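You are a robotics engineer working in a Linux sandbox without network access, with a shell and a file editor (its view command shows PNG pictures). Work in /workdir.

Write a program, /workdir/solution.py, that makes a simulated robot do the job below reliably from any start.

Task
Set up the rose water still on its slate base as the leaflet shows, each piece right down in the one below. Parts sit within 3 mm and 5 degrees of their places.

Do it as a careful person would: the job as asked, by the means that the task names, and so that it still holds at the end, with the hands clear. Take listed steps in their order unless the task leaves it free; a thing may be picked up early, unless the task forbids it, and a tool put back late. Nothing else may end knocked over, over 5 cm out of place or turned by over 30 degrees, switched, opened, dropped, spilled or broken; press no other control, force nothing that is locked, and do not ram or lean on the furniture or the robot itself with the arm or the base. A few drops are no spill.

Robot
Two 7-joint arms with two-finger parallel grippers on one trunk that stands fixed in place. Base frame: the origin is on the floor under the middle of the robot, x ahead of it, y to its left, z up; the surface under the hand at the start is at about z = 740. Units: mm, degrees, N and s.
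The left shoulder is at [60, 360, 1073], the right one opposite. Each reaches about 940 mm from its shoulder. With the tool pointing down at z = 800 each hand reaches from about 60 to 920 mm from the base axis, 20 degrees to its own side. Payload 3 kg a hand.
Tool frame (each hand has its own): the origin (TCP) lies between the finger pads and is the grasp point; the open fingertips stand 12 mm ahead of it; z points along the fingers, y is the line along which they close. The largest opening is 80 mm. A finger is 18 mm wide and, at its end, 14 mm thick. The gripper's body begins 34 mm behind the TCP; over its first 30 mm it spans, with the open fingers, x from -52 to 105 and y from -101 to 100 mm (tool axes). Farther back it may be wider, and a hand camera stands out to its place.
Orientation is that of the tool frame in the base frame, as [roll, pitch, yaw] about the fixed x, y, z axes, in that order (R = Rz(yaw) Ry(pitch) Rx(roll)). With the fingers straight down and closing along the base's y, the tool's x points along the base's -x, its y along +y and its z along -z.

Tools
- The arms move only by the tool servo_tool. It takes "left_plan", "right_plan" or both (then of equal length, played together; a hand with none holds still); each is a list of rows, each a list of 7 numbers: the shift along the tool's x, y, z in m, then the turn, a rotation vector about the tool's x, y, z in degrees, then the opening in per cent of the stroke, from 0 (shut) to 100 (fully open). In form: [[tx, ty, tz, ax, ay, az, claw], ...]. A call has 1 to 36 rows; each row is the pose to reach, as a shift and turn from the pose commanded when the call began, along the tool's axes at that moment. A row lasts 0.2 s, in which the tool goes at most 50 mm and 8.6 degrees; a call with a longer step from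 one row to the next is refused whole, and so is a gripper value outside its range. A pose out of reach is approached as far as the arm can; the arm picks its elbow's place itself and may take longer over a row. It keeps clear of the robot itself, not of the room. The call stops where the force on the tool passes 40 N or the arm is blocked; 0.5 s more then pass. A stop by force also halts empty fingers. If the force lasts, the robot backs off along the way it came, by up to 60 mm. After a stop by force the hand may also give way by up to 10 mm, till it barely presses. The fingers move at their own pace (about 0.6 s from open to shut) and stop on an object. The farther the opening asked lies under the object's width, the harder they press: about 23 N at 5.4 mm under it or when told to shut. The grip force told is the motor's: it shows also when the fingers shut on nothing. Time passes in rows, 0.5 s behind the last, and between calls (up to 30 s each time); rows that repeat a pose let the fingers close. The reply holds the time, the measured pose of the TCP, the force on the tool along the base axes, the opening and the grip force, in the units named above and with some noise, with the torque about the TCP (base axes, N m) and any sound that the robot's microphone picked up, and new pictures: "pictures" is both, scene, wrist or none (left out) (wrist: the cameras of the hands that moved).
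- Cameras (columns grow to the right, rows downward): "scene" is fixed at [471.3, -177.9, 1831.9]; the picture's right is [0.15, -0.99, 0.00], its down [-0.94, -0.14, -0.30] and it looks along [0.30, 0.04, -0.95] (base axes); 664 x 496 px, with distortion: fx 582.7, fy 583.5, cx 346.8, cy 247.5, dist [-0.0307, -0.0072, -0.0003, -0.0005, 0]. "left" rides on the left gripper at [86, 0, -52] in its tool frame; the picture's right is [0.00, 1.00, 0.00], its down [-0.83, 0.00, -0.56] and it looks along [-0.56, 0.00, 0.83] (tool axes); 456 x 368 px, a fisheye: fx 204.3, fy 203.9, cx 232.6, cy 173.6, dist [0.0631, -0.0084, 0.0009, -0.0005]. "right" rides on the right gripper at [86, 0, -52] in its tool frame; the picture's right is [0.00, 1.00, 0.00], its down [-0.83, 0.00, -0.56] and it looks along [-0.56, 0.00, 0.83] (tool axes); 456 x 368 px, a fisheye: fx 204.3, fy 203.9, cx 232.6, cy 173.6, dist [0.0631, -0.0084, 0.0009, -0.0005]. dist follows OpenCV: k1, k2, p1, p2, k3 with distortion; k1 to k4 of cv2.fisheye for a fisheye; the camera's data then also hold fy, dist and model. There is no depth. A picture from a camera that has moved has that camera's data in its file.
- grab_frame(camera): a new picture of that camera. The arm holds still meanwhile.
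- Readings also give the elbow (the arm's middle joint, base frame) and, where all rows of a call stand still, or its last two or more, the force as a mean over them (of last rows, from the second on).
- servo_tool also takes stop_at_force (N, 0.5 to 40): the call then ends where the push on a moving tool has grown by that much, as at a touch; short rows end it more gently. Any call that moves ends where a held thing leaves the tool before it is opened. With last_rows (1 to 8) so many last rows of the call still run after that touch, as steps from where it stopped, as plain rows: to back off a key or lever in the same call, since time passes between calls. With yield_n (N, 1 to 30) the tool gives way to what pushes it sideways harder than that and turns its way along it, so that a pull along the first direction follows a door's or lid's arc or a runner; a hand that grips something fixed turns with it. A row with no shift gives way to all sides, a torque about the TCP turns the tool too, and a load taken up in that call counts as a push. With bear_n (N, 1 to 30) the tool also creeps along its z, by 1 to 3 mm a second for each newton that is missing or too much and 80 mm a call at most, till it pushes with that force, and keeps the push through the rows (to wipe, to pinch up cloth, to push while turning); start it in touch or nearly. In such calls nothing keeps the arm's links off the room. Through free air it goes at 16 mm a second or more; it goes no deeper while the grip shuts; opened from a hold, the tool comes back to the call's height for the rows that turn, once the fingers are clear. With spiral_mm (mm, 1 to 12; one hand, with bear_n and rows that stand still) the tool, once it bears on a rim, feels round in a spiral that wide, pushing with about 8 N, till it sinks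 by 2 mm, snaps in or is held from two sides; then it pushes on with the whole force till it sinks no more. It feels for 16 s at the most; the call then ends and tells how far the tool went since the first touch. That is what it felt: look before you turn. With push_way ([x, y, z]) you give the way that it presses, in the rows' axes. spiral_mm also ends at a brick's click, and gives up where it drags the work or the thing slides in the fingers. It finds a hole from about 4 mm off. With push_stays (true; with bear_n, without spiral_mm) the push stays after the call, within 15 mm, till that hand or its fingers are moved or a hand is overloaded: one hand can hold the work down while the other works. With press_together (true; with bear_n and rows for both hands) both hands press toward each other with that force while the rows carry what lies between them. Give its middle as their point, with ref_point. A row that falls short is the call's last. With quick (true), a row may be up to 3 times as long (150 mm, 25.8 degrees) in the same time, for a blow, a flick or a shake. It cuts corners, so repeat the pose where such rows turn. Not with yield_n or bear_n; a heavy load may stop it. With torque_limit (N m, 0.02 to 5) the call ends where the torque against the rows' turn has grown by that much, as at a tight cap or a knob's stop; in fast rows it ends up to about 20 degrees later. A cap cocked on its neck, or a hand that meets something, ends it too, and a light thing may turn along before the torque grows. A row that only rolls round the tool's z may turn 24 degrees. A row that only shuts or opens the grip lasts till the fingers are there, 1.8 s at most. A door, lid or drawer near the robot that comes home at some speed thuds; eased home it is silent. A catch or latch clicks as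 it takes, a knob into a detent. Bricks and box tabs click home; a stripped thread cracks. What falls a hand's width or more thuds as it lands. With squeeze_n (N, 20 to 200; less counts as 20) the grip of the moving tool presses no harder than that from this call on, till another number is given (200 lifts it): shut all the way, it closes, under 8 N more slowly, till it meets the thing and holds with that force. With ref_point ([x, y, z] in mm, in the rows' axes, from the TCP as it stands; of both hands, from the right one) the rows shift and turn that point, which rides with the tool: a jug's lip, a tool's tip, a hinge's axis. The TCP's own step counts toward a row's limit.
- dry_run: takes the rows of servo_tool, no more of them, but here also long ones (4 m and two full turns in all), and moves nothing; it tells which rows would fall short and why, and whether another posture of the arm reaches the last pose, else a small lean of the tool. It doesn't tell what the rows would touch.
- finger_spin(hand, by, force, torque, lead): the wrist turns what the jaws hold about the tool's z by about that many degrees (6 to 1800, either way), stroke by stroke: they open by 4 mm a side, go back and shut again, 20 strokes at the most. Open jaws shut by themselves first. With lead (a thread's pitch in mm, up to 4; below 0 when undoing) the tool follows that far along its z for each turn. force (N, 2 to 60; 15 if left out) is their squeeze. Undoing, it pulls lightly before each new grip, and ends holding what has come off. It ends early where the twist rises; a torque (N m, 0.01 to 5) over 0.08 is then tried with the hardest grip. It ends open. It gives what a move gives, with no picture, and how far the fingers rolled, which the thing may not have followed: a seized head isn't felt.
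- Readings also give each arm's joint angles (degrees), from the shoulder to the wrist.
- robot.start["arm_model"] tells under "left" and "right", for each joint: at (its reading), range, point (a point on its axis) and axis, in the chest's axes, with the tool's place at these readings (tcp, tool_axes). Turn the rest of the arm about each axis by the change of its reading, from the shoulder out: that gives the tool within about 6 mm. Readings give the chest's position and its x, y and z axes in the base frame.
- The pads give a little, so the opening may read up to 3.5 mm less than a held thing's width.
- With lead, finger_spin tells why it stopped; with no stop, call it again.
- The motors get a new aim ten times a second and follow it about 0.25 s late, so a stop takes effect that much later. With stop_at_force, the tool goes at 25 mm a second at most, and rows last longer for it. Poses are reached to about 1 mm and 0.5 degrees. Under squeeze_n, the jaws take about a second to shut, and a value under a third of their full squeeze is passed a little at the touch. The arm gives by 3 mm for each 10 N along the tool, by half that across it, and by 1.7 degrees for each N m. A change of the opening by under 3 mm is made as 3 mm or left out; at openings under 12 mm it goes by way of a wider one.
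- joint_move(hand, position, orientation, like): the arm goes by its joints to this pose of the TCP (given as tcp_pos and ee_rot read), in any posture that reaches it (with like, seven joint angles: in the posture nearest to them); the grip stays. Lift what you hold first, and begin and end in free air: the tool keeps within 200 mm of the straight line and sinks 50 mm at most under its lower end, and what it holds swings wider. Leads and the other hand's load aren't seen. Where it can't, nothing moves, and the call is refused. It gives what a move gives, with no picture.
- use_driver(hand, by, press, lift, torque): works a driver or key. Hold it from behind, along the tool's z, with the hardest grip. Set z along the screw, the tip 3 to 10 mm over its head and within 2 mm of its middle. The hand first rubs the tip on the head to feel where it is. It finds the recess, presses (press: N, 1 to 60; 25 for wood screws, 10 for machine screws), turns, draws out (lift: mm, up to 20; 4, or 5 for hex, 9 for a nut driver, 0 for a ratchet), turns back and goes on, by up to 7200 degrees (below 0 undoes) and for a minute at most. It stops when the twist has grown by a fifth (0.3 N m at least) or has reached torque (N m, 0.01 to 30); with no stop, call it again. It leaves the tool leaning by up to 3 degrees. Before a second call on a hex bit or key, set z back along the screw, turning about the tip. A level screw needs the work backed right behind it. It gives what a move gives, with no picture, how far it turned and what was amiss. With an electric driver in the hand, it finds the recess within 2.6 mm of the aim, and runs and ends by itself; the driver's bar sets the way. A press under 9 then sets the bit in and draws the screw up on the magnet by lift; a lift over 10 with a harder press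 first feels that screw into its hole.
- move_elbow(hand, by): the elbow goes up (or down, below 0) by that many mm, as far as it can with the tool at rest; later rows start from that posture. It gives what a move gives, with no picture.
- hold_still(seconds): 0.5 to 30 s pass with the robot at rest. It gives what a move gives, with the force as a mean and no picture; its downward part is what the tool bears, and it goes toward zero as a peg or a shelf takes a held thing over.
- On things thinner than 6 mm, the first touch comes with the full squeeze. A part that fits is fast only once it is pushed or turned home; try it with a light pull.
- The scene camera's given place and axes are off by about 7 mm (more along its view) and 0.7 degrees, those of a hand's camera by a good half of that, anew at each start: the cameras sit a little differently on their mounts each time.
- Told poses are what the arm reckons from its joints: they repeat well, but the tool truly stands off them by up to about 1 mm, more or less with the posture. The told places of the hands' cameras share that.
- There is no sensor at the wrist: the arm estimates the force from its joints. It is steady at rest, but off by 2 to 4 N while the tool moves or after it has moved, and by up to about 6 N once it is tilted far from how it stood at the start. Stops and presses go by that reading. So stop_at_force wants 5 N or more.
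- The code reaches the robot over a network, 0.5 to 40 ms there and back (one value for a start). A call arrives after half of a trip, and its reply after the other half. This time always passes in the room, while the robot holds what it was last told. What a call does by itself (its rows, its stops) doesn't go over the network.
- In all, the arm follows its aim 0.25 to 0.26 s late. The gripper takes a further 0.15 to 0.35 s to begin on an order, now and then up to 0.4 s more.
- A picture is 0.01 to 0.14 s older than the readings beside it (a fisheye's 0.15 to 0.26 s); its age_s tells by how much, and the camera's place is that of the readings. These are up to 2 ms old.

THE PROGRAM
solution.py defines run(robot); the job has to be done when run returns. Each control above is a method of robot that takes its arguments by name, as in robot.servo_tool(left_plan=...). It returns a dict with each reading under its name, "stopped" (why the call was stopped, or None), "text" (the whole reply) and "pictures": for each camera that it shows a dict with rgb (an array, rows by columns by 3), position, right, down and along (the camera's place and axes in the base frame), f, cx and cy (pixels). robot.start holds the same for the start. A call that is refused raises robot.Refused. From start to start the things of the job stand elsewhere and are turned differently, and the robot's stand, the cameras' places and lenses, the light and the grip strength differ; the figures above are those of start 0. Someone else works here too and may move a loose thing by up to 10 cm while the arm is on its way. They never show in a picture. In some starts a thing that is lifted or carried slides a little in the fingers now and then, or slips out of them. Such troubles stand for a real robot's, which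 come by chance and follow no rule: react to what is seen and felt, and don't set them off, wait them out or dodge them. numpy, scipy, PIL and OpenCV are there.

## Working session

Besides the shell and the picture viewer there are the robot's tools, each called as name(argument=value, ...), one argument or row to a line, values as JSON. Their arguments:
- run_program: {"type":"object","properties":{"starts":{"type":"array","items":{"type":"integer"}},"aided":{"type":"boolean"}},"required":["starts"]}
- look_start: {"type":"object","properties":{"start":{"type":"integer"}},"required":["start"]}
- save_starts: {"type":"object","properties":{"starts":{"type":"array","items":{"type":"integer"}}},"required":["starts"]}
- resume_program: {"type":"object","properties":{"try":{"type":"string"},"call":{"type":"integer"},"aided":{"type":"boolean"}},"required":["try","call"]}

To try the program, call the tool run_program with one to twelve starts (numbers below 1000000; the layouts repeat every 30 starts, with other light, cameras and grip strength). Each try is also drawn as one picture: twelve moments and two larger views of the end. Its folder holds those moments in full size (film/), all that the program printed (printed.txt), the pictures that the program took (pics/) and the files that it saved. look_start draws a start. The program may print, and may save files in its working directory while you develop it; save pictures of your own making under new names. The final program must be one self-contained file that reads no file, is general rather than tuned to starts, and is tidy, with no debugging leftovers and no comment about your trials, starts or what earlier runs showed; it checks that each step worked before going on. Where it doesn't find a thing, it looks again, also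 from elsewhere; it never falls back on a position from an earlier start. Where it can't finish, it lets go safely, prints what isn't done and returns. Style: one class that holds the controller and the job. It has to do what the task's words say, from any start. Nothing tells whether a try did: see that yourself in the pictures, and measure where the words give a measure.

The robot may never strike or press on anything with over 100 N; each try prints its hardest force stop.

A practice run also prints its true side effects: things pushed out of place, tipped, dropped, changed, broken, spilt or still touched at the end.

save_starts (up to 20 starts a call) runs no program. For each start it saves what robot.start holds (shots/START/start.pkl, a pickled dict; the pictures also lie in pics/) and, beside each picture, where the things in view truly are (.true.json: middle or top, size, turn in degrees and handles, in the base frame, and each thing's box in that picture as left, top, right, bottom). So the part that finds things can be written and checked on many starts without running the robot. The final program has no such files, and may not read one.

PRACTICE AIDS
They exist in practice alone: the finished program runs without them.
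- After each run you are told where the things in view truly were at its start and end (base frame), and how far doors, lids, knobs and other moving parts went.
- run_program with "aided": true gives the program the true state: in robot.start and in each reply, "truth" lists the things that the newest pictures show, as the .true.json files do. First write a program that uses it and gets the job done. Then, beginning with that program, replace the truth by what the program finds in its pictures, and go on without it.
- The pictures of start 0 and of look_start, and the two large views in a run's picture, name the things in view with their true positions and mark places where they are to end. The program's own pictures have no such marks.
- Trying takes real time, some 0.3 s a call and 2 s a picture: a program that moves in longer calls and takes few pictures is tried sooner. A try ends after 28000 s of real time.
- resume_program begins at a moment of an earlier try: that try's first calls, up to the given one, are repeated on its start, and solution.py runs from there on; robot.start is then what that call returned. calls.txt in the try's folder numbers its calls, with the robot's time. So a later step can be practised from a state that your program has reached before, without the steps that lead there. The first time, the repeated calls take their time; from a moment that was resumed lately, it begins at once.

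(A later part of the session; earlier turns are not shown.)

```bash
cd /workdir; cat src/0head.py src/1init.py src/2see.py
```

```text
"""Sets up the rose water still on its slate base.

Things are found by colour in several hand-camera pictures and then measured by
fitting their outlines. Lengths are in mm, angles in degrees, in the base frame.
"""
from types import SimpleNamespace as Record

import cv2
import numpy as np
from scipy import ndimage
from scipy.spatial.transform import Rotation, Slerp

TABLE, TABLE_FRONT = 740.0, 532.0
UP = np.array([0.0, 0.0, 1.0])
HANDS = {'left': 1, 'right': -1}
OTHER_HAND = {'left': 'right', 'right': 'left'}

# Shapes in their own frame, with the origin under the middle of the foot.
#   rims: visible circles (r, z); walls: outlines (r, z) that show as silhouettes;
#   solid: opaque sections (r, z); boxes: (x0, x1, y0, y1, z0, z1); tube: centre line (x, z);
#   rings: (colour, weight, r, z) and marks: (colour, weight, xs, ys, z) are colour probes.
SHAPES = {
    'tea light': dict(
        rims=[(19, 0), (19, 16)], walls=[[(19, 0), (19, 16)]],
        solid=[[(0, 0), (19, 0), (19, 16), (0, 16)]],
        rings=[('white', 1, 12, 16), ('white', -1, 30, 16)]),
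    'stove sleeve': dict(
        rims=[(29, 0), (29, 45), (26, 45), (26, 0)], walls=[[(29, 0), (29, 45)]],
        solid=[[(26, 0), (29, 0), (29, 45), (26, 45)]],
        rings=[('dark', .5, 25, 40), ('dark', .5, 25, 16), ('dark', -1, 44, 24)]),
    'boiler': dict(
        rims=[(24.6, 0), (29.5, 92), (26.3, 92), (29.5, 72)],
        walls=[[(29.5, 72), (29.5, 92)], [(24.6, 0), (24.6, 6)],
               [(33, 8), (40, 17), (44.3, 28), (45.4, 39), (44, 50), (39.4, 61), (31, 71)]],
        solid=[[(0, 0), (24.6, 0), (24.6, 6), (30, 6), (33, 8), (40, 17), (44.3, 28), (45.4, 39),
                (44, 50), (39.4, 61), (29.5, 72), (29.5, 92), (26.3, 92), (26.3, 10), (0, 10)]],
        rings=[('copper', .6, 39, 40), ('copper', .4, 25, 88), ('copper', -1, 62, 40)]),
    'petal column': dict(
        rims=[(25.5, 0), (29.5, 10), (29.5, 17.5), (29.5, 42.5), (29.5, 56), (26.3, 56), (26.3, 42.5)],
        walls=[[(25.5, 0), (25.5, 10)], [(29.5, 10), (29.5, 17.5)], [(29.5, 42.5), (29.5, 56)]],
        solid=[[(0, 0), (25.5, 0), (25.5, 10), (29.5, 10), (29.5, 17.5), (23, 17.5), (23, 36), (0, 36)],
               [(26.3, 42.5), (29.5, 42.5), (29.5, 56), (26.3, 56)]],
        rings=[('red', .6, 12, 32), ('copper', .3, 27, 48), ('copper', .3, 24, 16), ('copper', -1, 46, 32)]),
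    'onion head': dict(
        rims=[(25.5, 0), (29.5, 10), (29.5, 22), (8.3, 60), (5.8, 60), (8.3, 46)],
        walls=[[(25.5, 0), (25.5, 10)], [(29.5, 10), (29.5, 22)], [(8.3, 46), (8.3, 60)],
               [(29.3, 22), (28.2, 27), (25.2, 32), (19.4, 37.6), (13.6, 42), (8.5, 46)]],
        solid=[[(0, 0), (25.5, 0), (25.5, 10), (29.5, 10), (29.5, 22), (28.2, 27), (25.2, 32),
                (19.4, 37.6), (8.3, 46), (8.3, 60), (5.8, 60), (5.8, 46), (0, 46)]],
        rings=[('copper', .9, 22, 16), ('brass', .3, 4, 56), ('red', -.5, 12, 32), ('copper', -1, 42, 16)]),
    'bottle': dict(
        rims=[(27.2, 15), (27.2, 47.5), (13.4, 85)],
        walls=[[(27, 0), (27, 52), (24, 60), (13, 68)], [(12.3, 68), (12.3, 82)]],
        solid=[[(26, 15), (27.2, 15), (27.2, 47.5), (26, 47.5)]],
        rings=[('grey', .6, 18, 16), ('grey', .4, 20, 40), ('dark', -.5, 20, 32), ('grey', -1, 44, 24)]),
    'coil cooler': dict(
        rims=[(8.5, 0), (27, 14), (27, 22.5), (27, 84), (27, 91.4), (8.3, 105), (5.8, 105), (8.3, 91.4)],
        walls=[[(8.5, 0), (8.5, 14)], [(27, 14), (27, 22.5)], [(27, 84), (27, 91.4)],
               [(8.3, 91.4), (8.3, 105)]],
        solid=[[(0, 0), (8.5, 0), (8.5, 14), (27, 14), (27, 22.5), (0, 22.5)],
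               [(0, 84), (27, 84), (27, 91.4), (8.3, 91.4), (8.3, 105), (5.8, 105), (5.8, 91.4), (0, 91.4)]],
        rings=[('copper', .7, 20, 88), ('copper', .3, 18, 24), ('brass', .3, 4, 104), ('copper', -1, 40, 88)]),
    'pipe': dict(
        tube=[(-60.3, 54), (-60.3, 85), (-58.3, 91.6), (-53.3, 94.7), (-46.3, 94.3), (53.7, 48.3),
              (58.8, 43), (60.3, 36), (60.3, 3)],
        marks=[('copper', 1, (-50,), (0,), 95), ('copper', 1, (-25,), (0,), 84), ('copper', 1, (0,), (0,), 72),
               ('copper', 1, (25,), (0,), 61), ('copper', 1, (50,), (0,), 49), ('copper', 1, (61,), (0,), 28),
               ('copper', -2, (-40,), (-14, 14), 92), ('copper', -2, (0,), (-14, 14), 72),
               ('copper', -2, (50,), (-14, 14), 49)]),
    'pipe rest': dict(
        boxes=[(-78, 78, -25, 25, 0, 8), (-78, -44, -17, 17, 8, 75), (44, 78, -17, 17, 8, 24)]),
    'slate': dict(
        boxes=[(-124.6, 124.6, -64.6, 64.6, 2, 16)],
        marks=[('slate', 1, (-115, -95, -15, 15, 115), (-55, -40, 40, 55), 16),
               ('slate', -.5, (-110, -40, 40, 110), (-80, 80), 16), ('slate', -.5, (-140, 140), (-50, 0, 50), 16),
               ('brass', .2, (-77, -33), (0,), 20), ('brass', .2, (-55,), (-22, 22), 20),
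               ('brass', .2, (35, 95), (0,), 24), ('brass', .2, (65,), (-30, 30), 24)]),
    'small ring': dict(
        rims=[(25.2, 5), (20.2, 4.7)], solid=[[(20.2, 0), (25.2, 0), (25.2, 4.7), (20.2, 4.7)]]),
    'large ring': dict(
        rims=[(31.8, 11.8), (27.7, 11.1)], solid=[[(27.7, 0), (31.8, 0), (31.8, 11.1), (27.7, 11.1)]]),
    'cooler block': dict(
        boxes=[(-37.5, 37.5, -37.5, 37.5, 0, 26)], rims=[(10, 26)],
        rings=[('shade', 1, 4, 24), ('shade', -1, 20, 24), ('grey', -1, 20, 24), ('copper', -1, 20, 24)]),
    'leaflet': dict(
        sheet=(420, 135, 265),
        marks=[('white', 1, range(-200, 201, 50), (4,), 8), ('white', .5, (-200, 200), (24,), 48),
               ('white', -1, range(-200, 201, 50), (-14,), 0), ('white', -.5, (-226, 226), (12,), 24)]),
    'glass dome': dict(
        walls=[[(48, 0), (48, 105), (42, 128), (26, 143), (10, 148), (10, 165)]], rims=[(48, 0)],
        rings=[('brass', 1, 4, 160), ('brass', -1, 24, 160)]),
    'rose': dict(
        walls=[[(42, 0), (42, 30), (25, 32), (25, 92)]],
        rings=[('red', 1, 8, 72), ('red', -1, 36, 72), ('copper', -1, 36, 48)]),
}
TUBE_RADIUS = 3.8
PIPE_IN_REST, COOLER_IN_BLOCK = 12.0, 10.0

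# The leaflet's order. For each part: the piece that it goes into, the height of its foot over that
# piece's foot, and how deep it goes in.
PARTS = {name: Record(seat=seat, rise=rise, depth=depth) for name, seat, rise, depth in [
    ('tea light', 'small ring', 0, 5), ('stove sleeve', 'small ring', 0, 5), ('boiler', 'stove sleeve', 37, 8),
    ('petal column', 'boiler', 82, 10), ('onion head', 'petal column', 46, 10), ('bottle', 'large ring', 0, 12),
    ('coil cooler', 'bottle', 68.7, 14), ('pipe', 'coil cooler', 91.5, 13.5)]}
STACKS = (tuple(PARTS)[:5], tuple(PARTS)[5:])

# Height and width at which a thing is gripped, and the hardest squeeze for it in N.
GRIPS = {name: Record(height=height, width=width, squeeze=squeeze) for name, height, width, squeeze in [
    ('tea light', 18.5, 38, 20), ('stove sleeve', 30, 58, 30), ('boiler', 86, 59, 35), ('petal column', 50, 59, 30),
    ('onion head', 59, 17, 30), ('bottle', 54, 54, 30), ('coil cooler', 87, 54, 30), ('pipe', 69, 8, 45),
    ('large ring', 14.5, 63, 45)]}
RINGS = {'small ring': (-55.3, 0, 16), 'large ring': (65.2, 0, 16)}
PIPE_SLOPE = np.array([.908, 0, -.418])
FINGER_PLAY, EMPTY_HEIGHT, CARRY_HEIGHT = 14.0, 130.0, 45.0
RELAY_COST = 4.0
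SURVEY = [(640, 380), (770, 320), (750, 70), (640, 150)]
PARK = {'left': (430, 510, 1090), 'right': (450, -370, 1090)}
GOOD_MATCH, SURE_MATCH = .38, .47
FINDING_ORDER = ('boiler', 'coil cooler', 'onion head', 'rose', 'petal column', 'pipe', 'stove sleeve', 'tea light',
                 'bottle', 'glass dome', 'cooler block')
NUDGES = [(0, 0), (0, 0), (1, 0), (-1, 0), (0, 1), (0, -1), (1.4, 1.4), (-1.4, -1.4), (1.4, -1.4), (-1.4, 1.4)]

# The hand behind the fingers, as boxes in the tool frame.
HAND_BOXES = [(-22, 22, -102, 102, -55, -34), (-32, 32, -102, 102, -105, -55), (-53, -30, -17, 17, -80, -34),
              (72, 106, -15, 15, -78, -40), (30, 72, -6, 6, -90, -56), (-46, 46, -88, 46, -150, -100),
              (-45, 45, -45, 45, -250, -150)]
UPPER_ARM, FOREARM, WRIST_OFFSET, HAND_LENGTH = 326.6, 392.8, 88.0, 207.0

# Grid of the obstacles' height map: first cell, spacing, cells along x and y.
MAP_ORIGIN, MAP_STEP, MAP_SIZE = np.array([450.0, -850.0]), 2.0, (380, 850)

# Grid of the colour search: first cell, spacing, cells along x and y.
GRID_ORIGIN, GRID_STEP, GRID_SIZE = np.array([500.0, -680.0]), 4.0, (160, 350)

# Standard deviations of a fit: shifts along, then turns about the three axes.
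STANDING = (20, 20, 0, 0, 0, 0)
TURNED = (20, 20, 0, 0, 0, 10)
FIXED = (0, 0, 0, 0, 0, 0)
LOOSE = (20, 20, 10, 5, 5, 2)
MOUNT = (5, 5, 5, .5, .5, .5)
IN_HAND = (2, .5, 3, .5, 1.5, .5)


def turn(axis, angle):
    return Rotation.from_euler(axis, angle, degrees=True).as_matrix()


def spin(vector):
    return Rotation.from_rotvec(vector, degrees=True).as_matrix()


def tool_axes(yaw, lean=0.0):
    """Fingers down and leaning toward the yaw; the camera is on the side away from it."""
    return turn('z', yaw) @ turn('y', -lean) @ np.diag([-1.0, 1.0, -1.0])


def angle_between(a, b):
    return np.degrees(Rotation.from_matrix(a.T @ b).magnitude())


def unit(v):
    return v / (np.linalg.norm(v, axis=-1, keepdims=True) + 1e-9)


def ramp(x, low, high):
    return np.clip((x - low) / (high - low), 0, 1)


def circle(r, z, count):
    a = np.linspace(0, 2 * np.pi, count, endpoint=False)
    return np.c_[r * np.cos(a), r * np.sin(a), np.full(count, z)]


def along(line, step):
    """Evenly spread points and their directions on a polyline."""
    points, ways = [], []
    for a, b in zip(np.array(line[:-1], float), np.array(line[1:], float)):
        count = max(1, int(round(np.linalg.norm(b - a) / step)))
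        points.append(a + (b - a) * ((np.arange(count) + .5) / count)[:, None])
        ways.append(np.tile(unit(b - a), (count, 1)))
    return np.vstack(points), np.vstack(ways)


def box_skin(box, step):
    axes = [np.linspace(a, b, int(np.ceil((b - a) / step)) + 1) for a, b in zip(box[::2], box[1::2])]
    points = np.stack(np.meshgrid(*axes), -1).reshape(-1, 3)
    return points[(np.isclose(points, box[::2]) | np.isclose(points, box[1::2])).any(1)]


def seats_of(name):
    return ('onion head', 'coil cooler') if name == 'pipe' else (PARTS[name].seat,)


def least_match(name):
    """The share of a part's edges that must show; those of the black sleeve are faint on the slate."""
    return .25 if name == 'stove sleeve' else GOOD_MATCH


def cheapest(plans):
    return min(filter(None, plans), key=lambda plan: plan.cost, default=None)


def sample(image, uv, mode=cv2.INTER_LINEAR):
    uv = np.ascontiguousarray(uv, np.float32)
    return cv2.remap(image, uv, None, mode, borderMode=cv2.BORDER_REPLICATE)


class Setback(Exception):
    """A step did not go as planned; the table has to be looked at again."""


class StillBuilder:
    def __init__(self, robot):
        self.robot, self.reading = robot, robot.start
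        self.shapes = {name: self.build_shape(**spec) for name, spec in SHAPES.items()}
        self.part_grasps = {name: self.grasps(name) for name in GRIPS}
        self.hand_skin = np.vstack([box_skin(box, 11 if box[5] > -60 else 18) for box in HAND_BOXES])
        self.ball_skin = np.vstack([circle(58 * np.sin(a), -58 * np.cos(a), int(20 * np.sin(a)) + 1)
                                    for a in np.linspace(0, np.pi / 2, 6)])
        chest = np.array(self.reading['chest position'])
        self.shoulder = {hand: chest + self.reading['arm_model'][hand]['point'][0] for hand in HANDS}
        self.mount = {hand: np.zeros(6) for hand in HANDS}
        self.opening = {hand: 80.0 for hand in HANDS}
        self.table_end = -575.0
        self.calibrated = self.slate_shifted = False
        self.things, self.seated, self.pressed_home = {}, set(), []
        self.held = self.origin = None

    # ---------------------------------------------------------------- shapes

    @staticmethod
    def build_shape(rims=(), walls=(), solid=(), boxes=(), tube=None, sheet=None, rings=(), marks=()):
        """Turns an entry of SHAPES into edge points, skin points and colour probes."""
        creases, ways, skin, flanks = [np.zeros((0, 3))], [np.zeros((0, 3))], [], [np.zeros((0, 4))]
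        for r, z in rims:
            creases.append(circle(r, z, max(20, int(2.5 * r))))
            ways.append(unit(np.cross(UP, creases[-1])))
            skin += [circle(q, z, int(2 * q) + 1) for q in np.arange(r, 0, -3)]
        for wall in walls:
            points, way = along(wall, 2.5)
            flanks.append(np.c_[points, way[:, 1], -way[:, 0]])
            skin += [circle(r, z, int(2 * r) + 1) for r, z in points]
        lines = []
        for x0, x1, y0, y1, z0, z1 in boxes:
            corners = [(x0, y0), (x1, y0), (x1, y1), (x0, y1), (x0, y0)]
            lines += [[(*c, z) for c in corners] for z in (z0, z1)]
            lines += [[(*c, z0), (*c, z1)] for c in corners[:4]]
            skin.append(box_skin((x0, x1, y0, y1, z0, z1), 3))
        if sheet:
            w, back, high = sheet[0] / 2, *sheet[1:]
            lines.append([(-w, back, high), (-w, 0, 0), (w, 0, 0), (w, back, high)])
            skin += [along([(x, 0, 0), (x, back, high)], 5)[0] for x in np.arange(-w, w + 1, 3)]
        for line in lines:
            points, way = along(line, 5)
            creases.append(points)
            ways.append(way)
        if tube:
            tube = along([(x, 0, z) for x, z in tube], 2)
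            skin += [tube[0] + TUBE_RADIUS * s * axis for axis in np.eye(3) for s in (-1, 1)]
        section = np.zeros((4 * 130, 4 * 60), np.uint8)
        for outline in solid:
            cv2.fillPoly(section, [np.int32(np.round(4 * np.array(outline)))], 1)
        section = ndimage.binary_erosion(np.pad(section, ((0, 0), (4, 0)), 'edge'), np.ones((5, 5)))[:, 4:]
        probes = [(colour, weight, circle(r, z, 8)) for colour, weight, r, z in rings]
        probes += [(colour, weight, np.array([(x, y, z) for x in xs for y in ys], float))
                   for colour, weight, xs, ys, z in marks]
        skin = np.vstack(skin)
        middle = (skin.min(0) + skin.max(0)) / 2
        return Record(creases=np.vstack(creases), ways=np.vstack(ways), flanks=np.vstack(flanks), tube=tube,
                      section=section if solid else None, boxes=np.array(boxes, float), probes=probes,
                      skin=skin, middle=middle, size=np.linalg.norm(skin - middle, axis=1).max(),
                      radius=np.hypot(skin[:, 0], skin[:, 1]).max(), height=skin[:, 2].max(),
                      round=not (len(boxes) or tube or sheet))

    def thing(self, name, p, R=np.eye(3)):
        return Record(name=name, shape=self.shapes[name], p=np.array(p, float), R=R, match=0.0, seen=0)

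    def copy(self, thing):
        return self.thing(thing.name, thing.p, thing.R)

    @staticmethod
    def centre(thing):
        return thing.p + thing.R @ thing.shape.middle

    @staticmethod
    def screened(thing, points, eye):
        """Tells for each point whether the thing stands between it and the eye."""
< truncated lines 288-329 >
...           ways.append(unit(np.cross(normals, rays))[outer])
        return np.vstack(points) @ thing.R.T + thing.p, np.vstack(ways) @ thing.R.T

    # ---------------------------------------------------------------- pictures

    def make_view(self, hand, picture, tool, gap):
        tone = cv2.GaussianBlur(picture['rgb'].astype(np.float32), (0, 0), .7)
        gx, gy = (cv2.Sobel(tone, cv2.CV_32F, *d, scale=1 / 8) for d in ((1, 0), (0, 1)))
        scale = 4 + .06 * cv2.GaussianBlur(tone.mean(2), (0, 0), 2)
        tensor = np.dstack([(gx * gx).sum(2), (gx * gy).sum(2), (gy * gy).sum(2)]) / scale[..., None] ** 2
        u, _, vt = np.linalg.svd(np.array([picture[k] for k in ('right', 'down', 'along')], float).T)
        return Record(hand=hand, picture=picture, tool=tool, gap=gap, tone=tone, scale=scale, tensor=tensor,
                      p=np.array(picture['position'], float), R=u @ vt, mount=self.mount[hand], colours=None)

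    @staticmethod
    def camera(view):
        return view.p + view.R @ view.mount[:3], view.R @ spin(view.mount[3:])

    def project(self, view, points):
        eye, axes = self.camera(view)
        q = (points - eye) @ axes
        r = np.hypot(q[..., 0], q[..., 1]) + 1e-9
        angle = np.arctan2(r, q[..., 2])
        picture, square = view.picture, angle * angle
        k = picture['dist']
        scale = angle * (1 + square * (k[0] + square * (k[1] + square * (k[2] + square * k[3])))) / r
        return np.stack([q[..., 0] * scale * picture['f'] + picture['cx'],
                         q[..., 1] * scale * picture['fy'] + picture['cy']], -1)

    def in_sight(self, view, points, uv):
        """Tells which points lie in the picture and not behind the camera's own hand."""
        rows, columns = view.scale.shape
        u, v = uv[..., 0], uv[..., 1]
        seen = (u > 4) & (u < columns - 5) & (v > 4) & (v < rows - 5)
        seen &= np.hypot(u - view.picture['cx'], v - view.picture['cy']) < 222
        p, R = view.tool
        eye = (self.camera(view)[0] - p) @ R
        ray = (points - p) @ R - eye
        back = np.maximum(-ray[..., 0], 1e-6)
        seen &= ray[..., 2] > .38 * back
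        for x in (-11, 11):
            t = (eye[0] - x) / back
            y, z = np.abs(eye[1] + ray[..., 1] * t) - view.gap / 2, eye[2] + ray[..., 2] * t
            seen &= ~((t < 1.15) & (z < 15) & (y > -2.5) & (y < 31 - 13 * ramp(z, -25, 0)))
        return seen

    def edges(self, view, thing, others):
        """The thing's visible edges: their points, places in the picture and normals there."""
        eye = self.camera(view)[0]
        points, ways = self.contour(thing, eye)
        keep = self.in_sight(view, points, self.project(view, points))
        for screen in [thing] + [o for o in others if o is not thing]:
            keep[keep] = ~self.screened(screen, points[keep], eye)
        points, ways = points[keep], ways[keep]
        uv = self.project(view, points)
        way = unit(self.project(view, points + .2 * ways) - uv)
        return points, uv, np.c_[way[:, 1], -way[:, 0]]

    @staticmethod
    def nearest_edge(view, uv, normal, reach):
        """Offset in pixels to the likeliest edge along each normal, and a weight for it."""
        steps = np.arange(-reach - 1, reach + 1.01, .5)
        line = uv[:, None] + steps[:, None] * normal[:, None]
        side = np.c_[-normal[:, 1], normal[:, 0]][:, None]
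        profile = sum(sample(view.tone, line + k * side, cv2.INTER_CUBIC) for k in (-1, 0, 1)) / 3
        slope = np.linalg.norm(profile[:, 2:] - profile[:, :-2], axis=2) / sample(view.scale, uv[:, None])
        a, b, c, steps = slope[:, :-2], slope[:, 1:-1], slope[:, 2:], steps[2:-2]
        merit = np.where((b >= a) & (b > c), b / (b + 1) * np.exp(-.5 * (steps / (.6 * reach)) ** 2), 0)
        best = np.arange(len(uv)), merit.argmax(1)
        a, b, c, found = a[best], b[best], c[best], merit[best] > 0
        offset = steps[best[1]] + .25 * (a - c) / np.minimum(a - 2 * b + c, -1e-6)
        return offset * found, b * b / (b * b + .6) * found

    # ---------------------------------------------------------------- measuring

    def slide(self, views, thing, others, span, step, axes=np.eye(3)[:2]):
        """Shifts the thing within a span to where its edges lie best on those of the pictures."""
        line = np.arange(-span, span + 1e-6, step)
        shifts = np.stack(np.meshgrid(*[line] * len(axes)), -1).reshape(-1, len(axes)) @ axes
        merit = np.zeros(len(shifts))
        for view in views:
            points, uv, normal = (a[::2] for a in self.edges(view, thing, others))
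            if len(points):
                flow = np.stack([self.project(view, points + e) - uv for e in np.eye(3)])
                xx, xy, yy = np.moveaxis(sample(view.tensor, uv + np.tensordot(shifts, flow, 1)), -1, 0)
                across = xx * normal[:, 0] ** 2 + 2 * xy * normal.prod(1) + yy * normal[:, 1] ** 2
                slope = np.sqrt(np.maximum(across - 2 * (xx + yy - across), 0))
                merit += (slope / (slope + 1)).sum(1)
        merit *= 1 - .1 * (shifts ** 2).sum(1) / span ** 2
        if merit.any():
            thing.p = thing.p + shifts[merit.argmax()]

    def fit(self, views, things, others, slack=STANDING, reaches=(3, 3, 2, 2), frame=None, mount=None):
        """Fits poses to the pictures' edges, and with them a camera's mount if one is given.

        The slack counts along the axes of frame and about its origin, else about each thing's own.
        Leaves in thing.match the share of its edges that were found, in thing.seen their number.
        """
        spread = np.r_[np.tile(slack, len(things)), () if mount is None else MOUNT]
        stiffness = 10 / np.maximum(spread, 1e-4) ** 2
        total = np.zeros(len(spread))
        for reach in reaches:
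            rows, offsets, weights = [], [], []
            for i, thing in enumerate(things):
                pivot, axes = frame or (thing.p, np.eye(3))
                thing.seen, found = 0, 0.0
                for view in views:
                    points, uv, normal = self.edges(view, thing, others)
                    if len(points) < 4:
                        continue
                    offset, weight = self.nearest_edge(view, uv, normal, reach)
                    flow = np.stack([((self.project(view, points + .01 * e) - uv) * normal).sum(1) / .01
                                     for e in np.eye(3)], 1)
                    row = np.zeros((len(points), len(spread)))
                    row[:, 6 * i:6 * i + 6] = np.c_[flow @ axes, np.radians(np.cross(points - pivot, flow)) @ axes]
                    if view.mount is mount:
                        eye, lens = self.camera(view)
                        row[:, -6:] = -np.c_[flow @ lens, np.radians(np.cross(points - eye, flow)) @ lens]
                    rows.append(row)
                    offsets.append(offset)
                    weights.append(weight)
                    thing.seen += len(points)
                    found += (weight / (1 + offset ** 4)).sum()
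                thing.match = found / max(thing.seen, 20)
            if not rows:
                return
            rows, offsets, weights = np.vstack(rows), np.concatenate(offsets), np.concatenate(weights)
            change = np.zeros(len(spread))
            for _ in range(5):
                w = weights / (1 + ((offsets - rows @ change) / (.3 * reach)) ** 2)
                change = np.linalg.solve(rows.T @ (rows * w[:, None]) + np.diag(stiffness),
                                         rows.T @ (w * offsets) - stiffness * total)
            total += change
            for i, thing in enumerate(things):
                pivot, axes = frame or (thing.p, np.eye(3))
                rotation = spin(axes @ change[6 * i + 3:6 * i + 6])
                thing.p = pivot + rotation @ (thing.p - pivot) + axes @ change[6 * i:6 * i + 3]
                thing.R = rotation @ thing.R
            if mount is not None:
                mount += change[-6:]

    def settle(self, views, thing, others, span):
        """Measures a thing that stands at a known height, from a rough place."""
        self.slide(views, thing, others, span, span / 12)
        self.fit(views, [thing], others, STANDING if thing.shape.round else TURNED, (4, 3, 2, 2))

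    def best_views(self, views, thing, count=3):
        """The nearest views that have the thing in sight."""
        points = thing.shape.skin[::40] @ thing.R.T + thing.p
        sight = [self.in_sight(v, points, self.project(v, points)).mean() for v in views]
        cost = [np.linalg.norm(v.p - self.centre(thing)) / (s + .01) for v, s in zip(views, sight)]
        return [views[i] for i in np.argsort(cost)[:count] if sight[i] > .3]

    # ---------------------------------------------------------------- finding

    def colour_maps(self, view):
        """How well each pixel suits each colour class, with the table's wood as the reference."""
        if view.colours is None:
            log = np.log(view.tone + 6)
            traits = np.dstack([log[..., 0] - log[..., 1], log[..., 1] - log[..., 2], log.mean(2)])
            x, y = np.meshgrid(np.arange(540, 900, 10.), np.arange(-560, 700, 10.))
            table = np.c_[x.ravel(), y.ravel(), np.full(x.size, TABLE)]
            uv = self.project(view, table)
            wood = sample(traits, uv[self.in_sight(view, table, uv)][None])[0]
            wood = wood[wood[:, 2] > np.percentile(wood[:, 2], 35)]
            warm, yellow, light = np.moveaxis(traits - np.median(wood, 0), -1, 0)
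            grey = ramp(warm + yellow + .2 * np.minimum(light, 0), -.07, -.2) * ramp(warm, .2, .1)
            view.colours = dict(
                copper=ramp(warm, .15, .3), red=ramp(warm - yellow, .5, 1.0), grey=grey,
                brass=ramp(yellow - warm, .08, .25) * ramp(yellow, .05, .2),
                white=grey * ramp(light, -.5, -.1), slate=grey * ramp(light, -.2, -.45),
                dark=ramp(light, -.9, -1.4) * ramp(warm, .3, .15), shade=ramp(light, -.4, -1.0))
        return view.colours

    def colour_layers(self, views):
        """A function that gives a colour's mean over the views on the grid at a height."""
        layers = {}
        cells = np.stack(np.meshgrid(*map(np.arange, GRID_SIZE), indexing='ij'), -1) * GRID_STEP + GRID_ORIGIN

        def layer(colour, z):
            level = int(round((z - TABLE) / 8))
            if level not in layers:
                points = np.dstack([cells, np.full(GRID_SIZE, TABLE + 8 * level)])
                sums, total = {}, .05
                for view in views:
                    uv = self.project(view, points)
                    near = ramp(np.linalg.norm(points - view.p, axis=-1), 700, 350)
                    weight = np.float32(self.in_sight(view, points, uv) * near)
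                    total = total + weight
                    for name, image in self.colour_maps(view).items():
                        sums[name] = sums.get(name, 0) + weight * sample(image, uv)
                layers[level] = {name: np.pad(value / total, 60) for name, value in sums.items()}
            return layers[level][colour]
        return layer

    def candidates(self, layer, name, stances, count):
        """The likeliest poses of a thing by colour. A stance is a height and an orientation."""
        probes = self.shapes[name].probes
        merits = np.zeros((len(stances), *GRID_SIZE), np.float32)
        for merit, (z, R) in zip(merits, stances):
            for colour, weight, points in probes:
                for x, y, height in points @ R.T:
                    i, j = 60 + int(round(x / GRID_STEP)), 60 + int(round(y / GRID_STEP))
                    merit += weight / len(points) * layer(colour, z + height)[i:i + GRID_SIZE[0], j:j + GRID_SIZE[1]]
        best = merits.max(0) / sum(weight for _, weight, _ in probes if weight > 0)
        peaks = np.argwhere((best == ndimage.maximum_filter(best, 15)) & (best > .1))
        things = []
        for i, j in sorted(peaks, key=lambda cell: -best[tuple(cell)])[:count]:
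            z, R = stances[merits[:, i, j].argmax()]
            things.append(self.thing(name, (*(GRID_ORIGIN + GRID_STEP * np.array([i, j])), z), R))
            things[-1].colour = best[i, j]
        return things

    def find_table_end(self, layer):
        """The y at which the table's wood gives way to the wall on the right."""
        grey = layer('grey', TABLE)[60 + 15:60 + 85, 60:60 + GRID_SIZE[1]].mean(0)
        y = GRID_ORIGIN[1] + GRID_STEP * np.arange(GRID_SIZE[1])
        return max(y[(grey > .6) & (y < -480)], default=y[0])

    def stances(self, name):
        """Heights and orientations in which a thing may stand on the table."""
        if name == 'leaflet':
            return [(TABLE, turn('z', a)) for a in range(-130, -50, 3)]
        if name in ('slate', 'pipe'):
            return [(TABLE + PIPE_IN_REST * (name == 'pipe'), turn('z', a)) for a in range(0, 360, 5)]
        return [(TABLE + z, np.eye(3)) for z in ((0, COOLER_IN_BLOCK) if name == 'coil cooler' else (0,))]

    def is_free(self, thing, others):
        """Tells whether a thing can stand there, given the others."""
        middle = self.centre(thing)
        if middle[0] < TABLE_FRONT or middle[1] < self.table_end + 20:
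            return False
        if thing.name in PARTS and (middle[0] > 1010 or middle[1] > 620):
            return False
        for other in others:
            x, y, _ = (middle - other.p) @ other.R
            if other.name == 'leaflet':
                taken = abs(x) < 225 and y > -10
            elif len(other.shape.boxes):
                x0, x1, y0, y1 = other.shape.boxes[0, :4] + (-10, 10, -10, 10)
                taken = x0 < x < x1 and y0 < y < y1 and thing.p[2] < TABLE + 5
            else:
                taken = other.shape.round and np.linalg.norm(middle - self.centre(other)) < other.shape.radius + 25
            if taken:
                return False
        return True

    def search(self, views, layer, name, others, stances=None, keep=1):
        """The best few places of a thing, by colour and then by outline."""
        found = [c for c in self.candidates(layer, name, stances or self.stances(name), 60)
                 if self.is_free(c, others)][:5]
        for i, thing in enumerate(found):
            near, trials = self.best_views(views, thing), [thing]
            if name == 'cooler block':
                trials = [self.thing(name, thing.p, turn('z', a)) for a in range(0, 90, 15)]
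            elif name == 'coil cooler' and not stances:
                trials = [self.thing(name, (*thing.p[:2], z), R) for z, R in self.stances(name)]
            for trial in trials:
                self.settle(near, trial, others, 9)
            found[i] = max(trials, key=lambda t: t.match)
            found[i].colour = thing.colour
        return sorted(found, key=lambda t: -t.match * t.colour)[:keep]
```

```bash
cd /workdir; sed -n 50,108p src/2see.py; cat src/3plan.py
```

```text
    def copy(self, thing):
        return self.thing(thing.name, thing.p, thing.R)

    @staticmethod
    def centre(thing):
        return thing.p + thing.R @ thing.shape.middle

    @staticmethod
    def screened(thing, points, eye):
        """Tells for each point whether the thing stands between it and the eye."""
        shape, hidden = thing.shape, np.zeros(len(points), bool)
        if shape.section is None and not len(shape.boxes):
            return hidden
        start = (points - thing.p) @ thing.R
        way = unit((eye - points) @ thing.R)
        nearest = ((shape.middle - start) * way).sum(1)
        miss = np.linalg.norm(start + way * nearest[:, None] - shape.middle, axis=1)
        near = (miss < shape.size) & (nearest > -shape.size)
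        start, way, nearest = start[near], way[near], nearest[near]
        hit = np.zeros(len(start), bool)
        for box in shape.boxes:
            ends = np.stack([box[::2] + .3 - start, box[1::2] - .3 - start]) / (way + 1e-9)
            hit |= np.maximum(ends.min(0).max(1), 0) < ends.max(0).min(1)
        if shape.section is not None:
            t = np.maximum(nearest - shape.size, 1)[:, None] + np.arange(0, 2 * shape.size, 1.0)
            q = start[:, None] + way[:, None] * t[..., None]
            r, z = np.int32(4 * np.hypot(q[..., 0], q[..., 1]) + .5), np.int32(4 * q[..., 2] + .5)
            hit |= shape.section[np.clip(z, 0, 519), np.minimum(r, 239)].any(1)
        hidden[near] = hit
        return hidden

    @staticmethod
    def contour(thing, eye):
        """Points and directions of the edges that the thing would show to the eye if it were clear."""
        shape = thing.shape
        local = (eye - thing.p) @ thing.R
        points, ways = [shape.creases], [shape.ways]
        r, z, out, up = shape.flanks.T
        cosine = (r - up * (local[2] - z) / out) / max(np.hypot(*local[:2]), 1e-6)
        r, z, out, up, cosine = (v[np.abs(cosine) < 1] for v in (r, z, out, up, cosine))
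        for side in (-1, 1):
            a = np.arctan2(local[1], local[0]) + side * np.arccos(cosine)
            points.append(np.c_[r * np.cos(a), r * np.sin(a), z])
            ways.append(unit(np.cross(np.c_[out * np.cos(a), out * np.sin(a), up], points[-1] - local)))
        if shape.tube:
            centres, tangents = shape.tube[0] - local, shape.tube[1]
            across = unit(np.cross(tangents, centres))
            normals = np.vstack([c * across + s * np.cross(unit(centres), across) for c, s, _ in circle(1, 0, 16)])
            rays = np.tile(centres, (16, 1)) + TUBE_RADIUS * normals
            outer = ((centres ** 2).sum(1) - (unit(rays) @ centres.T) ** 2).min(1) > (TUBE_RADIUS - .1) ** 2
            points.append(rays[outer] + local)
            ways.append(unit(np.cross(normals, rays))[outer])
        return np.vstack(points) @ thing.R.T + thing.p, np.vstack(ways) @ thing.R.T

    # ---------------------------------------------------------------- pictures

    def make_view(self, hand, picture, tool, gap):
        tone = cv2.GaussianBlur(picture['rgb'].astype(np.float32), (0, 0), .7)
        gx, gy = (cv2.Sobel(tone, cv2.CV_32F, *d, scale=1 / 8) for d in ((1, 0), (0, 1)))
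    # ---------------------------------------------------------------- planning

    def posture(self, hand, p, R):
        """The arm with its elbow up, for rows of tool poses: its joints' places and its leeway."""
        shoulder, z = self.shoulder[hand], R[..., 2]
        flange = p - HAND_LENGTH * z
        out = unit((flange - shoulder) * (1, 1, 0))
        left = np.cross(UP, out)
        back = unit(np.cross(left, z))
        wrist = flange + WRIST_OFFSET * back
        length = np.linalg.norm(wrist - shoulder, axis=-1)
        bend = np.arccos(np.clip((FOREARM ** 2 + length ** 2 - UPPER_ARM ** 2) / (2 * FOREARM * length), -1, 1))
        dip = np.arcsin((shoulder[2] - wrist[..., 2]) / length) + bend
        forearm = np.cos(dip)[..., None] * out - np.sin(dip)[..., None] * UP
        pitch = np.degrees(np.arctan2(-z[..., 2], (z * out).sum(-1)) - dip) - 12
        roll = np.degrees(np.arctan2(-(R[..., 0] * left).sum(-1), (R[..., 0] * back).sum(-1)))
        middle = -45 * HANDS[hand]
        roll = (roll - middle + 180) % 360 - 180
        sideways = np.abs(np.degrees(np.arcsin((z * left).sum(-1))))
        spare = UPPER_ARM + FOREARM - length
        return Record(wrist=wrist, left=left, forearm=forearm, spare=spare, sideways=sideways,
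                      yaw=roll + middle + np.degrees(np.arctan2(out[..., 1], out[..., 0])),
                      fine=(spare > 4) & (pitch > -22) & (np.abs(roll) < 154 - sideways)
                      & (sideways < 17 + .35 * np.maximum(pitch - 20, 0)))

    def body_points(self, hand, p, R, gap, load=None):
        """Points on the underside of hand, load, wrist and forearm for rows of tool poses."""
        fingers = [box_skin((-10, 10, *sorted((s * gap / 2, s * (gap / 2 + thick))), z0, z1), 7)
                   for s in (-1, 1) for thick, z0, z1 in ((15, -8, 12), (27, -34, -14))]
        local = np.vstack([self.hand_skin] + fingers + ([] if load is None else [load]))
        arm = self.posture(hand, p, R)
        balls = [arm.wrist + side * arm.left - back * arm.forearm
                 for side, back in ((0, 0), (40, 0), (80, 0), (70, 70), (50, 140), (10, 200), (0, 270))]
        return np.concatenate([p[:, None] + local @ R.transpose(0, 2, 1)]
                              + [ball[:, None] + self.ball_skin for ball in balls], 1)

    def height_map(self, things):
        heights = np.full(MAP_SIZE, TABLE, np.float32)
        for thing in things:
            points = thing.shape.skin @ thing.R.T + thing.p
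            np.maximum.at(heights, self.map_cells(points), points[:, 2])
        heights[:, :max(0, int((self.table_end - 10 - MAP_ORIGIN[1]) / MAP_STEP))] = 2000
        return heights

    @staticmethod
    def map_cells(points):
        return tuple(np.clip(np.int32((points[..., k] - MAP_ORIGIN[k]) / MAP_STEP + .5), 0, MAP_SIZE[k] - 1)
                     for k in (0, 1))

    @staticmethod
    def grown(heights, margin):
        size = 2 * int(margin / MAP_STEP) + 1
        heights = cv2.dilate(heights, cv2.getStructuringElement(cv2.MORPH_ELLIPSE, (size, size)))
        return heights + np.where(heights > TABLE + 30, margin, 1)

    def grasps(self, name):
        """Tool poses in the part's frame that hold it, each with a cost for its lean."""
        point = np.array([-2.0 * (name == 'pipe'), 0, GRIPS[name].height])
        if name == 'pipe':
            axes = [spin(roll * PIPE_SLOPE) @ tool_axes(yaw, lean) for yaw in (0, 180)
                    for lean in range(-32, 33, 8) for roll in range(-30, 31, 6)]
        else:
            axes = [tool_axes(0, lean) for lean in (0, 6, -6, 12, -12, 18, -18, 24, -24, 30, -30, 36, -36, -42)]
        grasps = []
        for R in axes:
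            p = point + UP * max(0, 12 * abs(R[2, 2]) + 9 * abs(R[2, 0]) - 12)
            skin = (self.shapes[name].skin - p) @ R
            if not any(((skin > np.array(box[::2]) - 1) & (skin < np.array(box[1::2]) + 1)).all(1).any()
                       for box in HAND_BOXES):
                grasps.append(Record(p=p, R=R, cost=(np.degrees(np.arccos(min(1, -R[2, 2]))) / 14) ** 2))
        return grasps

    def holds(self, hand, part, grasps, maps):
        """Tool poses that hold the part where it is, by grasp and by turn about its axis, with costs."""
        turns = [part.R @ turn('z', a) for a in (range(0, 360, 12) if part.shape.round else (0,))]
        p = np.array([[part.p + t @ g.p for t in turns] for g in grasps])
        R = np.array([[t @ g.R for t in turns] for g in grasps])
        low, high = self.posture(hand, p, R), self.posture(hand, p + 60 * UP, R)
        cost = 3 * ramp(np.minimum(low.spare, high.spare), 25, 0) ** 2 + (low.sideways / 14) ** 2
        cost += .3 * ramp(np.abs(low.yaw + 45 * HANDS[hand]), 60, 160)
        fine = low.fine & high.fine
        cost[~fine] = np.inf
        if fine.any():
            points = self.body_points(hand, p[fine], R[fine], GRIPS[part.name].width + FINGER_PLAY)
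            cells = self.map_cells(points)
            for heights, penalty in maps:
                cost[fine] += np.where((points[..., 2] < heights[cells]).any(1), penalty, 0)
        return p, R, cost, low.yaw

    def obstacle_maps(self, part, things):
        """Height maps with growing margins around all but what the part stands in, each with a penalty."""
        others = [t for t in things if t.name != part.name]
        below = [t for t in others if t.name in ('slate', 'pipe rest', 'cooler block') + tuple(RINGS) + tuple(PARTS)
                 and np.linalg.norm((t.p - part.p)[:2]) < (75 if part.name == 'pipe' else 10)]
        heights = self.height_map([t for t in others if not any(t is b for b in below)])
        return [(self.grown(heights, margin), penalty)
                for margin, penalty in ((2, np.inf), (4, 20), (8, 5), (14, 2), (22, .7))]

    def plan_transfer(self, part, target, things, check_route=True):
        """The cheapest way for one hand to take the part and put it at the target, or None."""
        grasps, options = self.part_grasps[part.name], []
        maps = [self.obstacle_maps(t, things) for t in (part, target)]
        for hand in HANDS:
            (p0, R0, cost0, yaw0), (p1, R1, cost1, yaw1) = (
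                self.holds(hand, t, grasps, m) for t, m in zip((part, target), maps))
            for k, grasp in enumerate(grasps):
                swing = np.abs(yaw0[k][:, None] - yaw1[k])
                cost = grasp.cost * (1 + ramp(swing, 60, 150)) + cost0[k][:, None] + cost1[k] + swing / 200
                i, j = np.unravel_index(cost.argmin(), cost.shape)
                if np.isfinite(cost[i, j]):
                    options.append(Record(hand=hand, cost=cost[i, j], part=part, target=None,
                                          take=(p0[k, i], R0[k, i]), put=(p1[k, j], R1[k, j])))
        others = [t for t in things if t.name != part.name]
        for option in sorted(options, key=lambda o: o.cost)[:12]:
            load = self.load_points(part, option.take)
            if not check_route or self.route(option.hand, option.take, option.put, others,
                                             GRIPS[part.name].width, load):
                return option
        return None

    @staticmethod
    def load_points(part, tool):
        return (part.shape.skin[::7] @ part.R.T + part.p - tool[0]) @ tool[1]

    def blend(self, hand, start, goal):
        """Poses from start to goal, turning the way round that the wrist can go."""
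        (p0, R0), (p1, R1) = start, goal
        swing = self.posture(hand, p1, R1).yaw - self.posture(hand, p0, R0).yaw
        swing += np.degrees(Rotation.from_matrix(R1 @ (turn('z', swing) @ R0).T).as_rotvec()[2])
        rest = Rotation.from_matrix((turn('z', swing) @ R0).T @ R1).as_rotvec(degrees=True)
        count = int(max(np.linalg.norm((p1 - p0)[:2]) / 14, (abs(swing) + np.linalg.norm(rest)) / 4)) + 1
        return [(p0 + t * (p1 - p0), turn('z', t * swing) @ R0 @ spin(t * rest))
                for t in np.linspace(0, 1, count + 1)]

    def route(self, hand, start, goal, things, gap, load=None):
        """Poses from above start to above goal that clear all obstacles, or None."""
        floor = TABLE + (EMPTY_HEIGHT if load is None else CARRY_HEIGHT)
        heights = np.maximum(self.grown(self.height_map(things), 18), floor)

        def drawn_in(pose, radius):
            p, R = pose
            way = (p - self.shoulder[hand]) * (1, 1, 0)
            if load is None:
                R = tool_axes(self.posture(hand, p, R).yaw)
            return p - unit(way) * max(0, np.linalg.norm(way) - radius), R

        for radius in (None, 740, 680, 620):
            stops = [start] + ([drawn_in(start, radius), drawn_in(goal, radius)] if radius else []) + [goal]
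            poses = [pose for a, b in zip(stops, stops[1:]) for pose in self.blend(hand, a, b)]
            p, R = (np.array(v) for v in zip(*poses))
            for _ in range(2):
                points = self.body_points(hand, p, R, gap, load)
                need = p[:, 2] + (heights[self.map_cells(points)] - points[..., 2]).max(1)
                need[[0, -1]] = np.maximum(need[[0, -1]], (start[0][2], goal[0][2]))
                need = ndimage.maximum_filter1d(need, 5)
                need = np.minimum(np.maximum.accumulate(need), np.maximum.accumulate(need[::-1])[::-1])
                p[:, 2] = (need - 20 * np.abs(np.subtract.outer(*[np.arange(len(p))] * 2))).max(1)
            moved = np.linalg.norm((p - start[0])[:, :2], axis=1) > 20
            moved |= np.array([angle_between(r, start[1]) > 10 for r in R])
            moved[-1] = True
            if p[:, 2].max() < 1250 and self.posture(hand, p, R).fine[moved].all():
                return list(zip(p, R))
        return None

    def seat_pose(self, name, things):
        """The part as it is to sit in the piece below it."""
        seat = things[PARTS[name].seat]
        if name != 'pipe':
            return self.thing(name, seat.p + seat.R[:, 2] * PARTS[name].rise)
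        high, low = (things[n].p + things[n].R[:, 2] * self.shapes[n].height for n in seats_of(name))
        way = low - high
        return self.thing(name, (*(high + low)[:2] / 2, low[2] - PARTS[name].depth),
                          turn('z', np.degrees(np.arctan2(way[1], way[0]))))

    def built_up_to(self, name, things):
        """The things as they will stand when it is this part's turn."""
        things = dict(things)
        for earlier in list(PARTS)[:list(PARTS).index(name)]:
            things[earlier] = self.seat_pose(earlier, things)
        return things

    def free_spots(self, part, things):
        """Places on the table where the part could stand for a while, the roomiest near it first."""
        heights = self.height_map([t for t in things if t.name != part.name])
        room = cv2.distanceTransform(np.uint8(heights <= TABLE), cv2.DIST_L2, 5) * MAP_STEP - part.shape.radius
        spots = np.array([(x, y, TABLE) for x in range(580, 841, 20) for y in range(-440, 521, 20)])
        room = room[self.map_cells(spots)]
        cost = np.linalg.norm(spots - part.p, axis=1) / 300 + 2 * ramp(room, 90, 20)
        chosen = []
        for k in np.argsort(cost):
            if room[k] > 22 and all(np.linalg.norm(spots[k] - other) > 65 for other in chosen):
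                chosen.append(spots[k])
        return chosen

    def plan_relay(self, part, later, avoid=()):
        """A transfer to a free spot from which the part can go to its seat when things stand as later."""
        now, target, best = list(self.things.values()), self.seat_pose(part.name, later), None
        later = list(later.values())
        spots = [spot for spot in self.free_spots(part, now + later)
                 if all(np.linalg.norm((spot - p)[:2]) > 170 for p in avoid)]
        for spot in spots[:24]:
            stand = self.thing(part.name, spot)
            second = self.plan_transfer(stand, target, later)
            first = second and self.plan_transfer(part, stand, now)
            if first:
                first.target = stand
                first.cost += second.cost + np.linalg.norm(spot - part.p) / 200 + RELAY_COST
                best = first if best is None or first.cost < best.cost else best
        return best

    def plan_part(self, name):
        """The next transfer for a part: to its seat, or to a better place to take it from."""
        part, later = self.things[name], self.built_up_to(name, self.things)
        direct = self.plan_transfer(part, self.seat_pose(name, later), list(later.values()))
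        if name == 'pipe' or (direct and direct.cost < 2 * RELAY_COST):
            return direct
        return cheapest([direct, self.plan_relay(part, later)])

    def plan_clearing(self, name):
        """A transfer that takes a later part out of this one's way."""
        part, target, plans = self.things[name], self.seat_pose(name, self.things), []
        for other in (self.things[n] for n in self.remaining() if n not in (name, 'pipe')):
            if min(np.linalg.norm((other.p - t.p)[:2]) for t in (part, target)) < 190:
                freed = self.plan_transfer(part, target, [t for t in self.things.values() if t is not other])
                plan = freed and self.plan_relay(other, self.built_up_to(other.name, self.things), (part.p, target.p))
                if plan:
                    plan.cost += freed.cost
                    plans.append(plan)
        return cheapest(plans)

    def plan_next(self, name):
        """The transfer that best brings on the part whose turn it is."""
        plan = self.plan_part(name)
        return plan if plan and plan.cost < 3 * RELAY_COST else cheapest([plan, self.plan_clearing(name)])

    def effort(self, things):
        """How awkward the whole job is with the things standing so."""
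        total = 0
        for name in PARTS:
            later = self.built_up_to(name, things)
            target, others = self.seat_pose(name, later), list(later.values())
            cost = getattr(self.plan_transfer(things[name], target, others, False), 'cost', 100)
            if cost > 2 * RELAY_COST and name != 'pipe':
                cost = min(cost, 2 * RELAY_COST + getattr(self.plan_transfer(target, target, others, False),
                                                          'cost', 100))
            total += cost
        return total

    def with_slate(self, p, R):
        things = dict(self.things, slate=self.thing('slate', p, R))
        things.update({name: self.thing(name, p + R @ offset) for name, offset in RINGS.items()})
        return things

    def plan_slate_shift(self):
        """A small shift of the slate by its large ring, if the job is out of easy reach without one."""
        slate, ring = self.things['slate'], self.things['large ring']
        limit = self.effort(self.things) - 2 * RELAY_COST
        if limit < 20:
            return None
        others = [t for t in self.things.values() if t.name != 'slate' and t.name not in RINGS]
        heights, best = self.grown(self.height_map(others), 8), None
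        for way in range(120, 241, 20):
            for angle in (0, -18, 18):
                for length in (40, 25):
                    shift = turn('z', way)[:, 0] * length
                    sweep = np.vstack([slate.p + t * shift + slate.shape.skin[::3] @ (turn('z', t * angle) @ slate.R).T
                                       for t in (.3, .6, 1)])
                    if (heights[self.map_cells(sweep)] < TABLE + 5).all():
                        things = self.with_slate(slate.p + shift, turn('z', angle) @ slate.R)
                        plan = self.plan_slide(ring, things['large ring'], angle, others)
                        cost = plan.cost + self.effort(things) + abs(angle) / 6 if plan else np.inf
                        if cost < limit:
                            best, limit = plan, cost
                            best.target = things['slate']
                        break
        return best

    def plan_slide(self, ring, target, angle, others):
        """A hold on the ring that can follow it over the table to the target."""
        grasps, options = self.part_grasps[ring.name], []
        ends = ring, self.thing(ring.name, target.p, turn('z', angle) @ ring.R)
        maps = self.obstacle_maps(ring, others)
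        for hand in HANDS:
            (p0, R0, cost0, yaw0), (p1, R1, cost1, yaw1) = (self.holds(hand, t, grasps, maps) for t in ends)
            cost = cost0 + cost1 + np.array([[g.cost] for g in grasps]) + np.where(abs(yaw1 - yaw0) > 90, np.inf, 0)
            k = np.unravel_index(cost.argmin(), cost.shape)
            options.append(Record(hand=hand, cost=cost[k], take=(p0[k], R0[k]), put=(p1[k], R1[k])))
        return cheapest(options)
```

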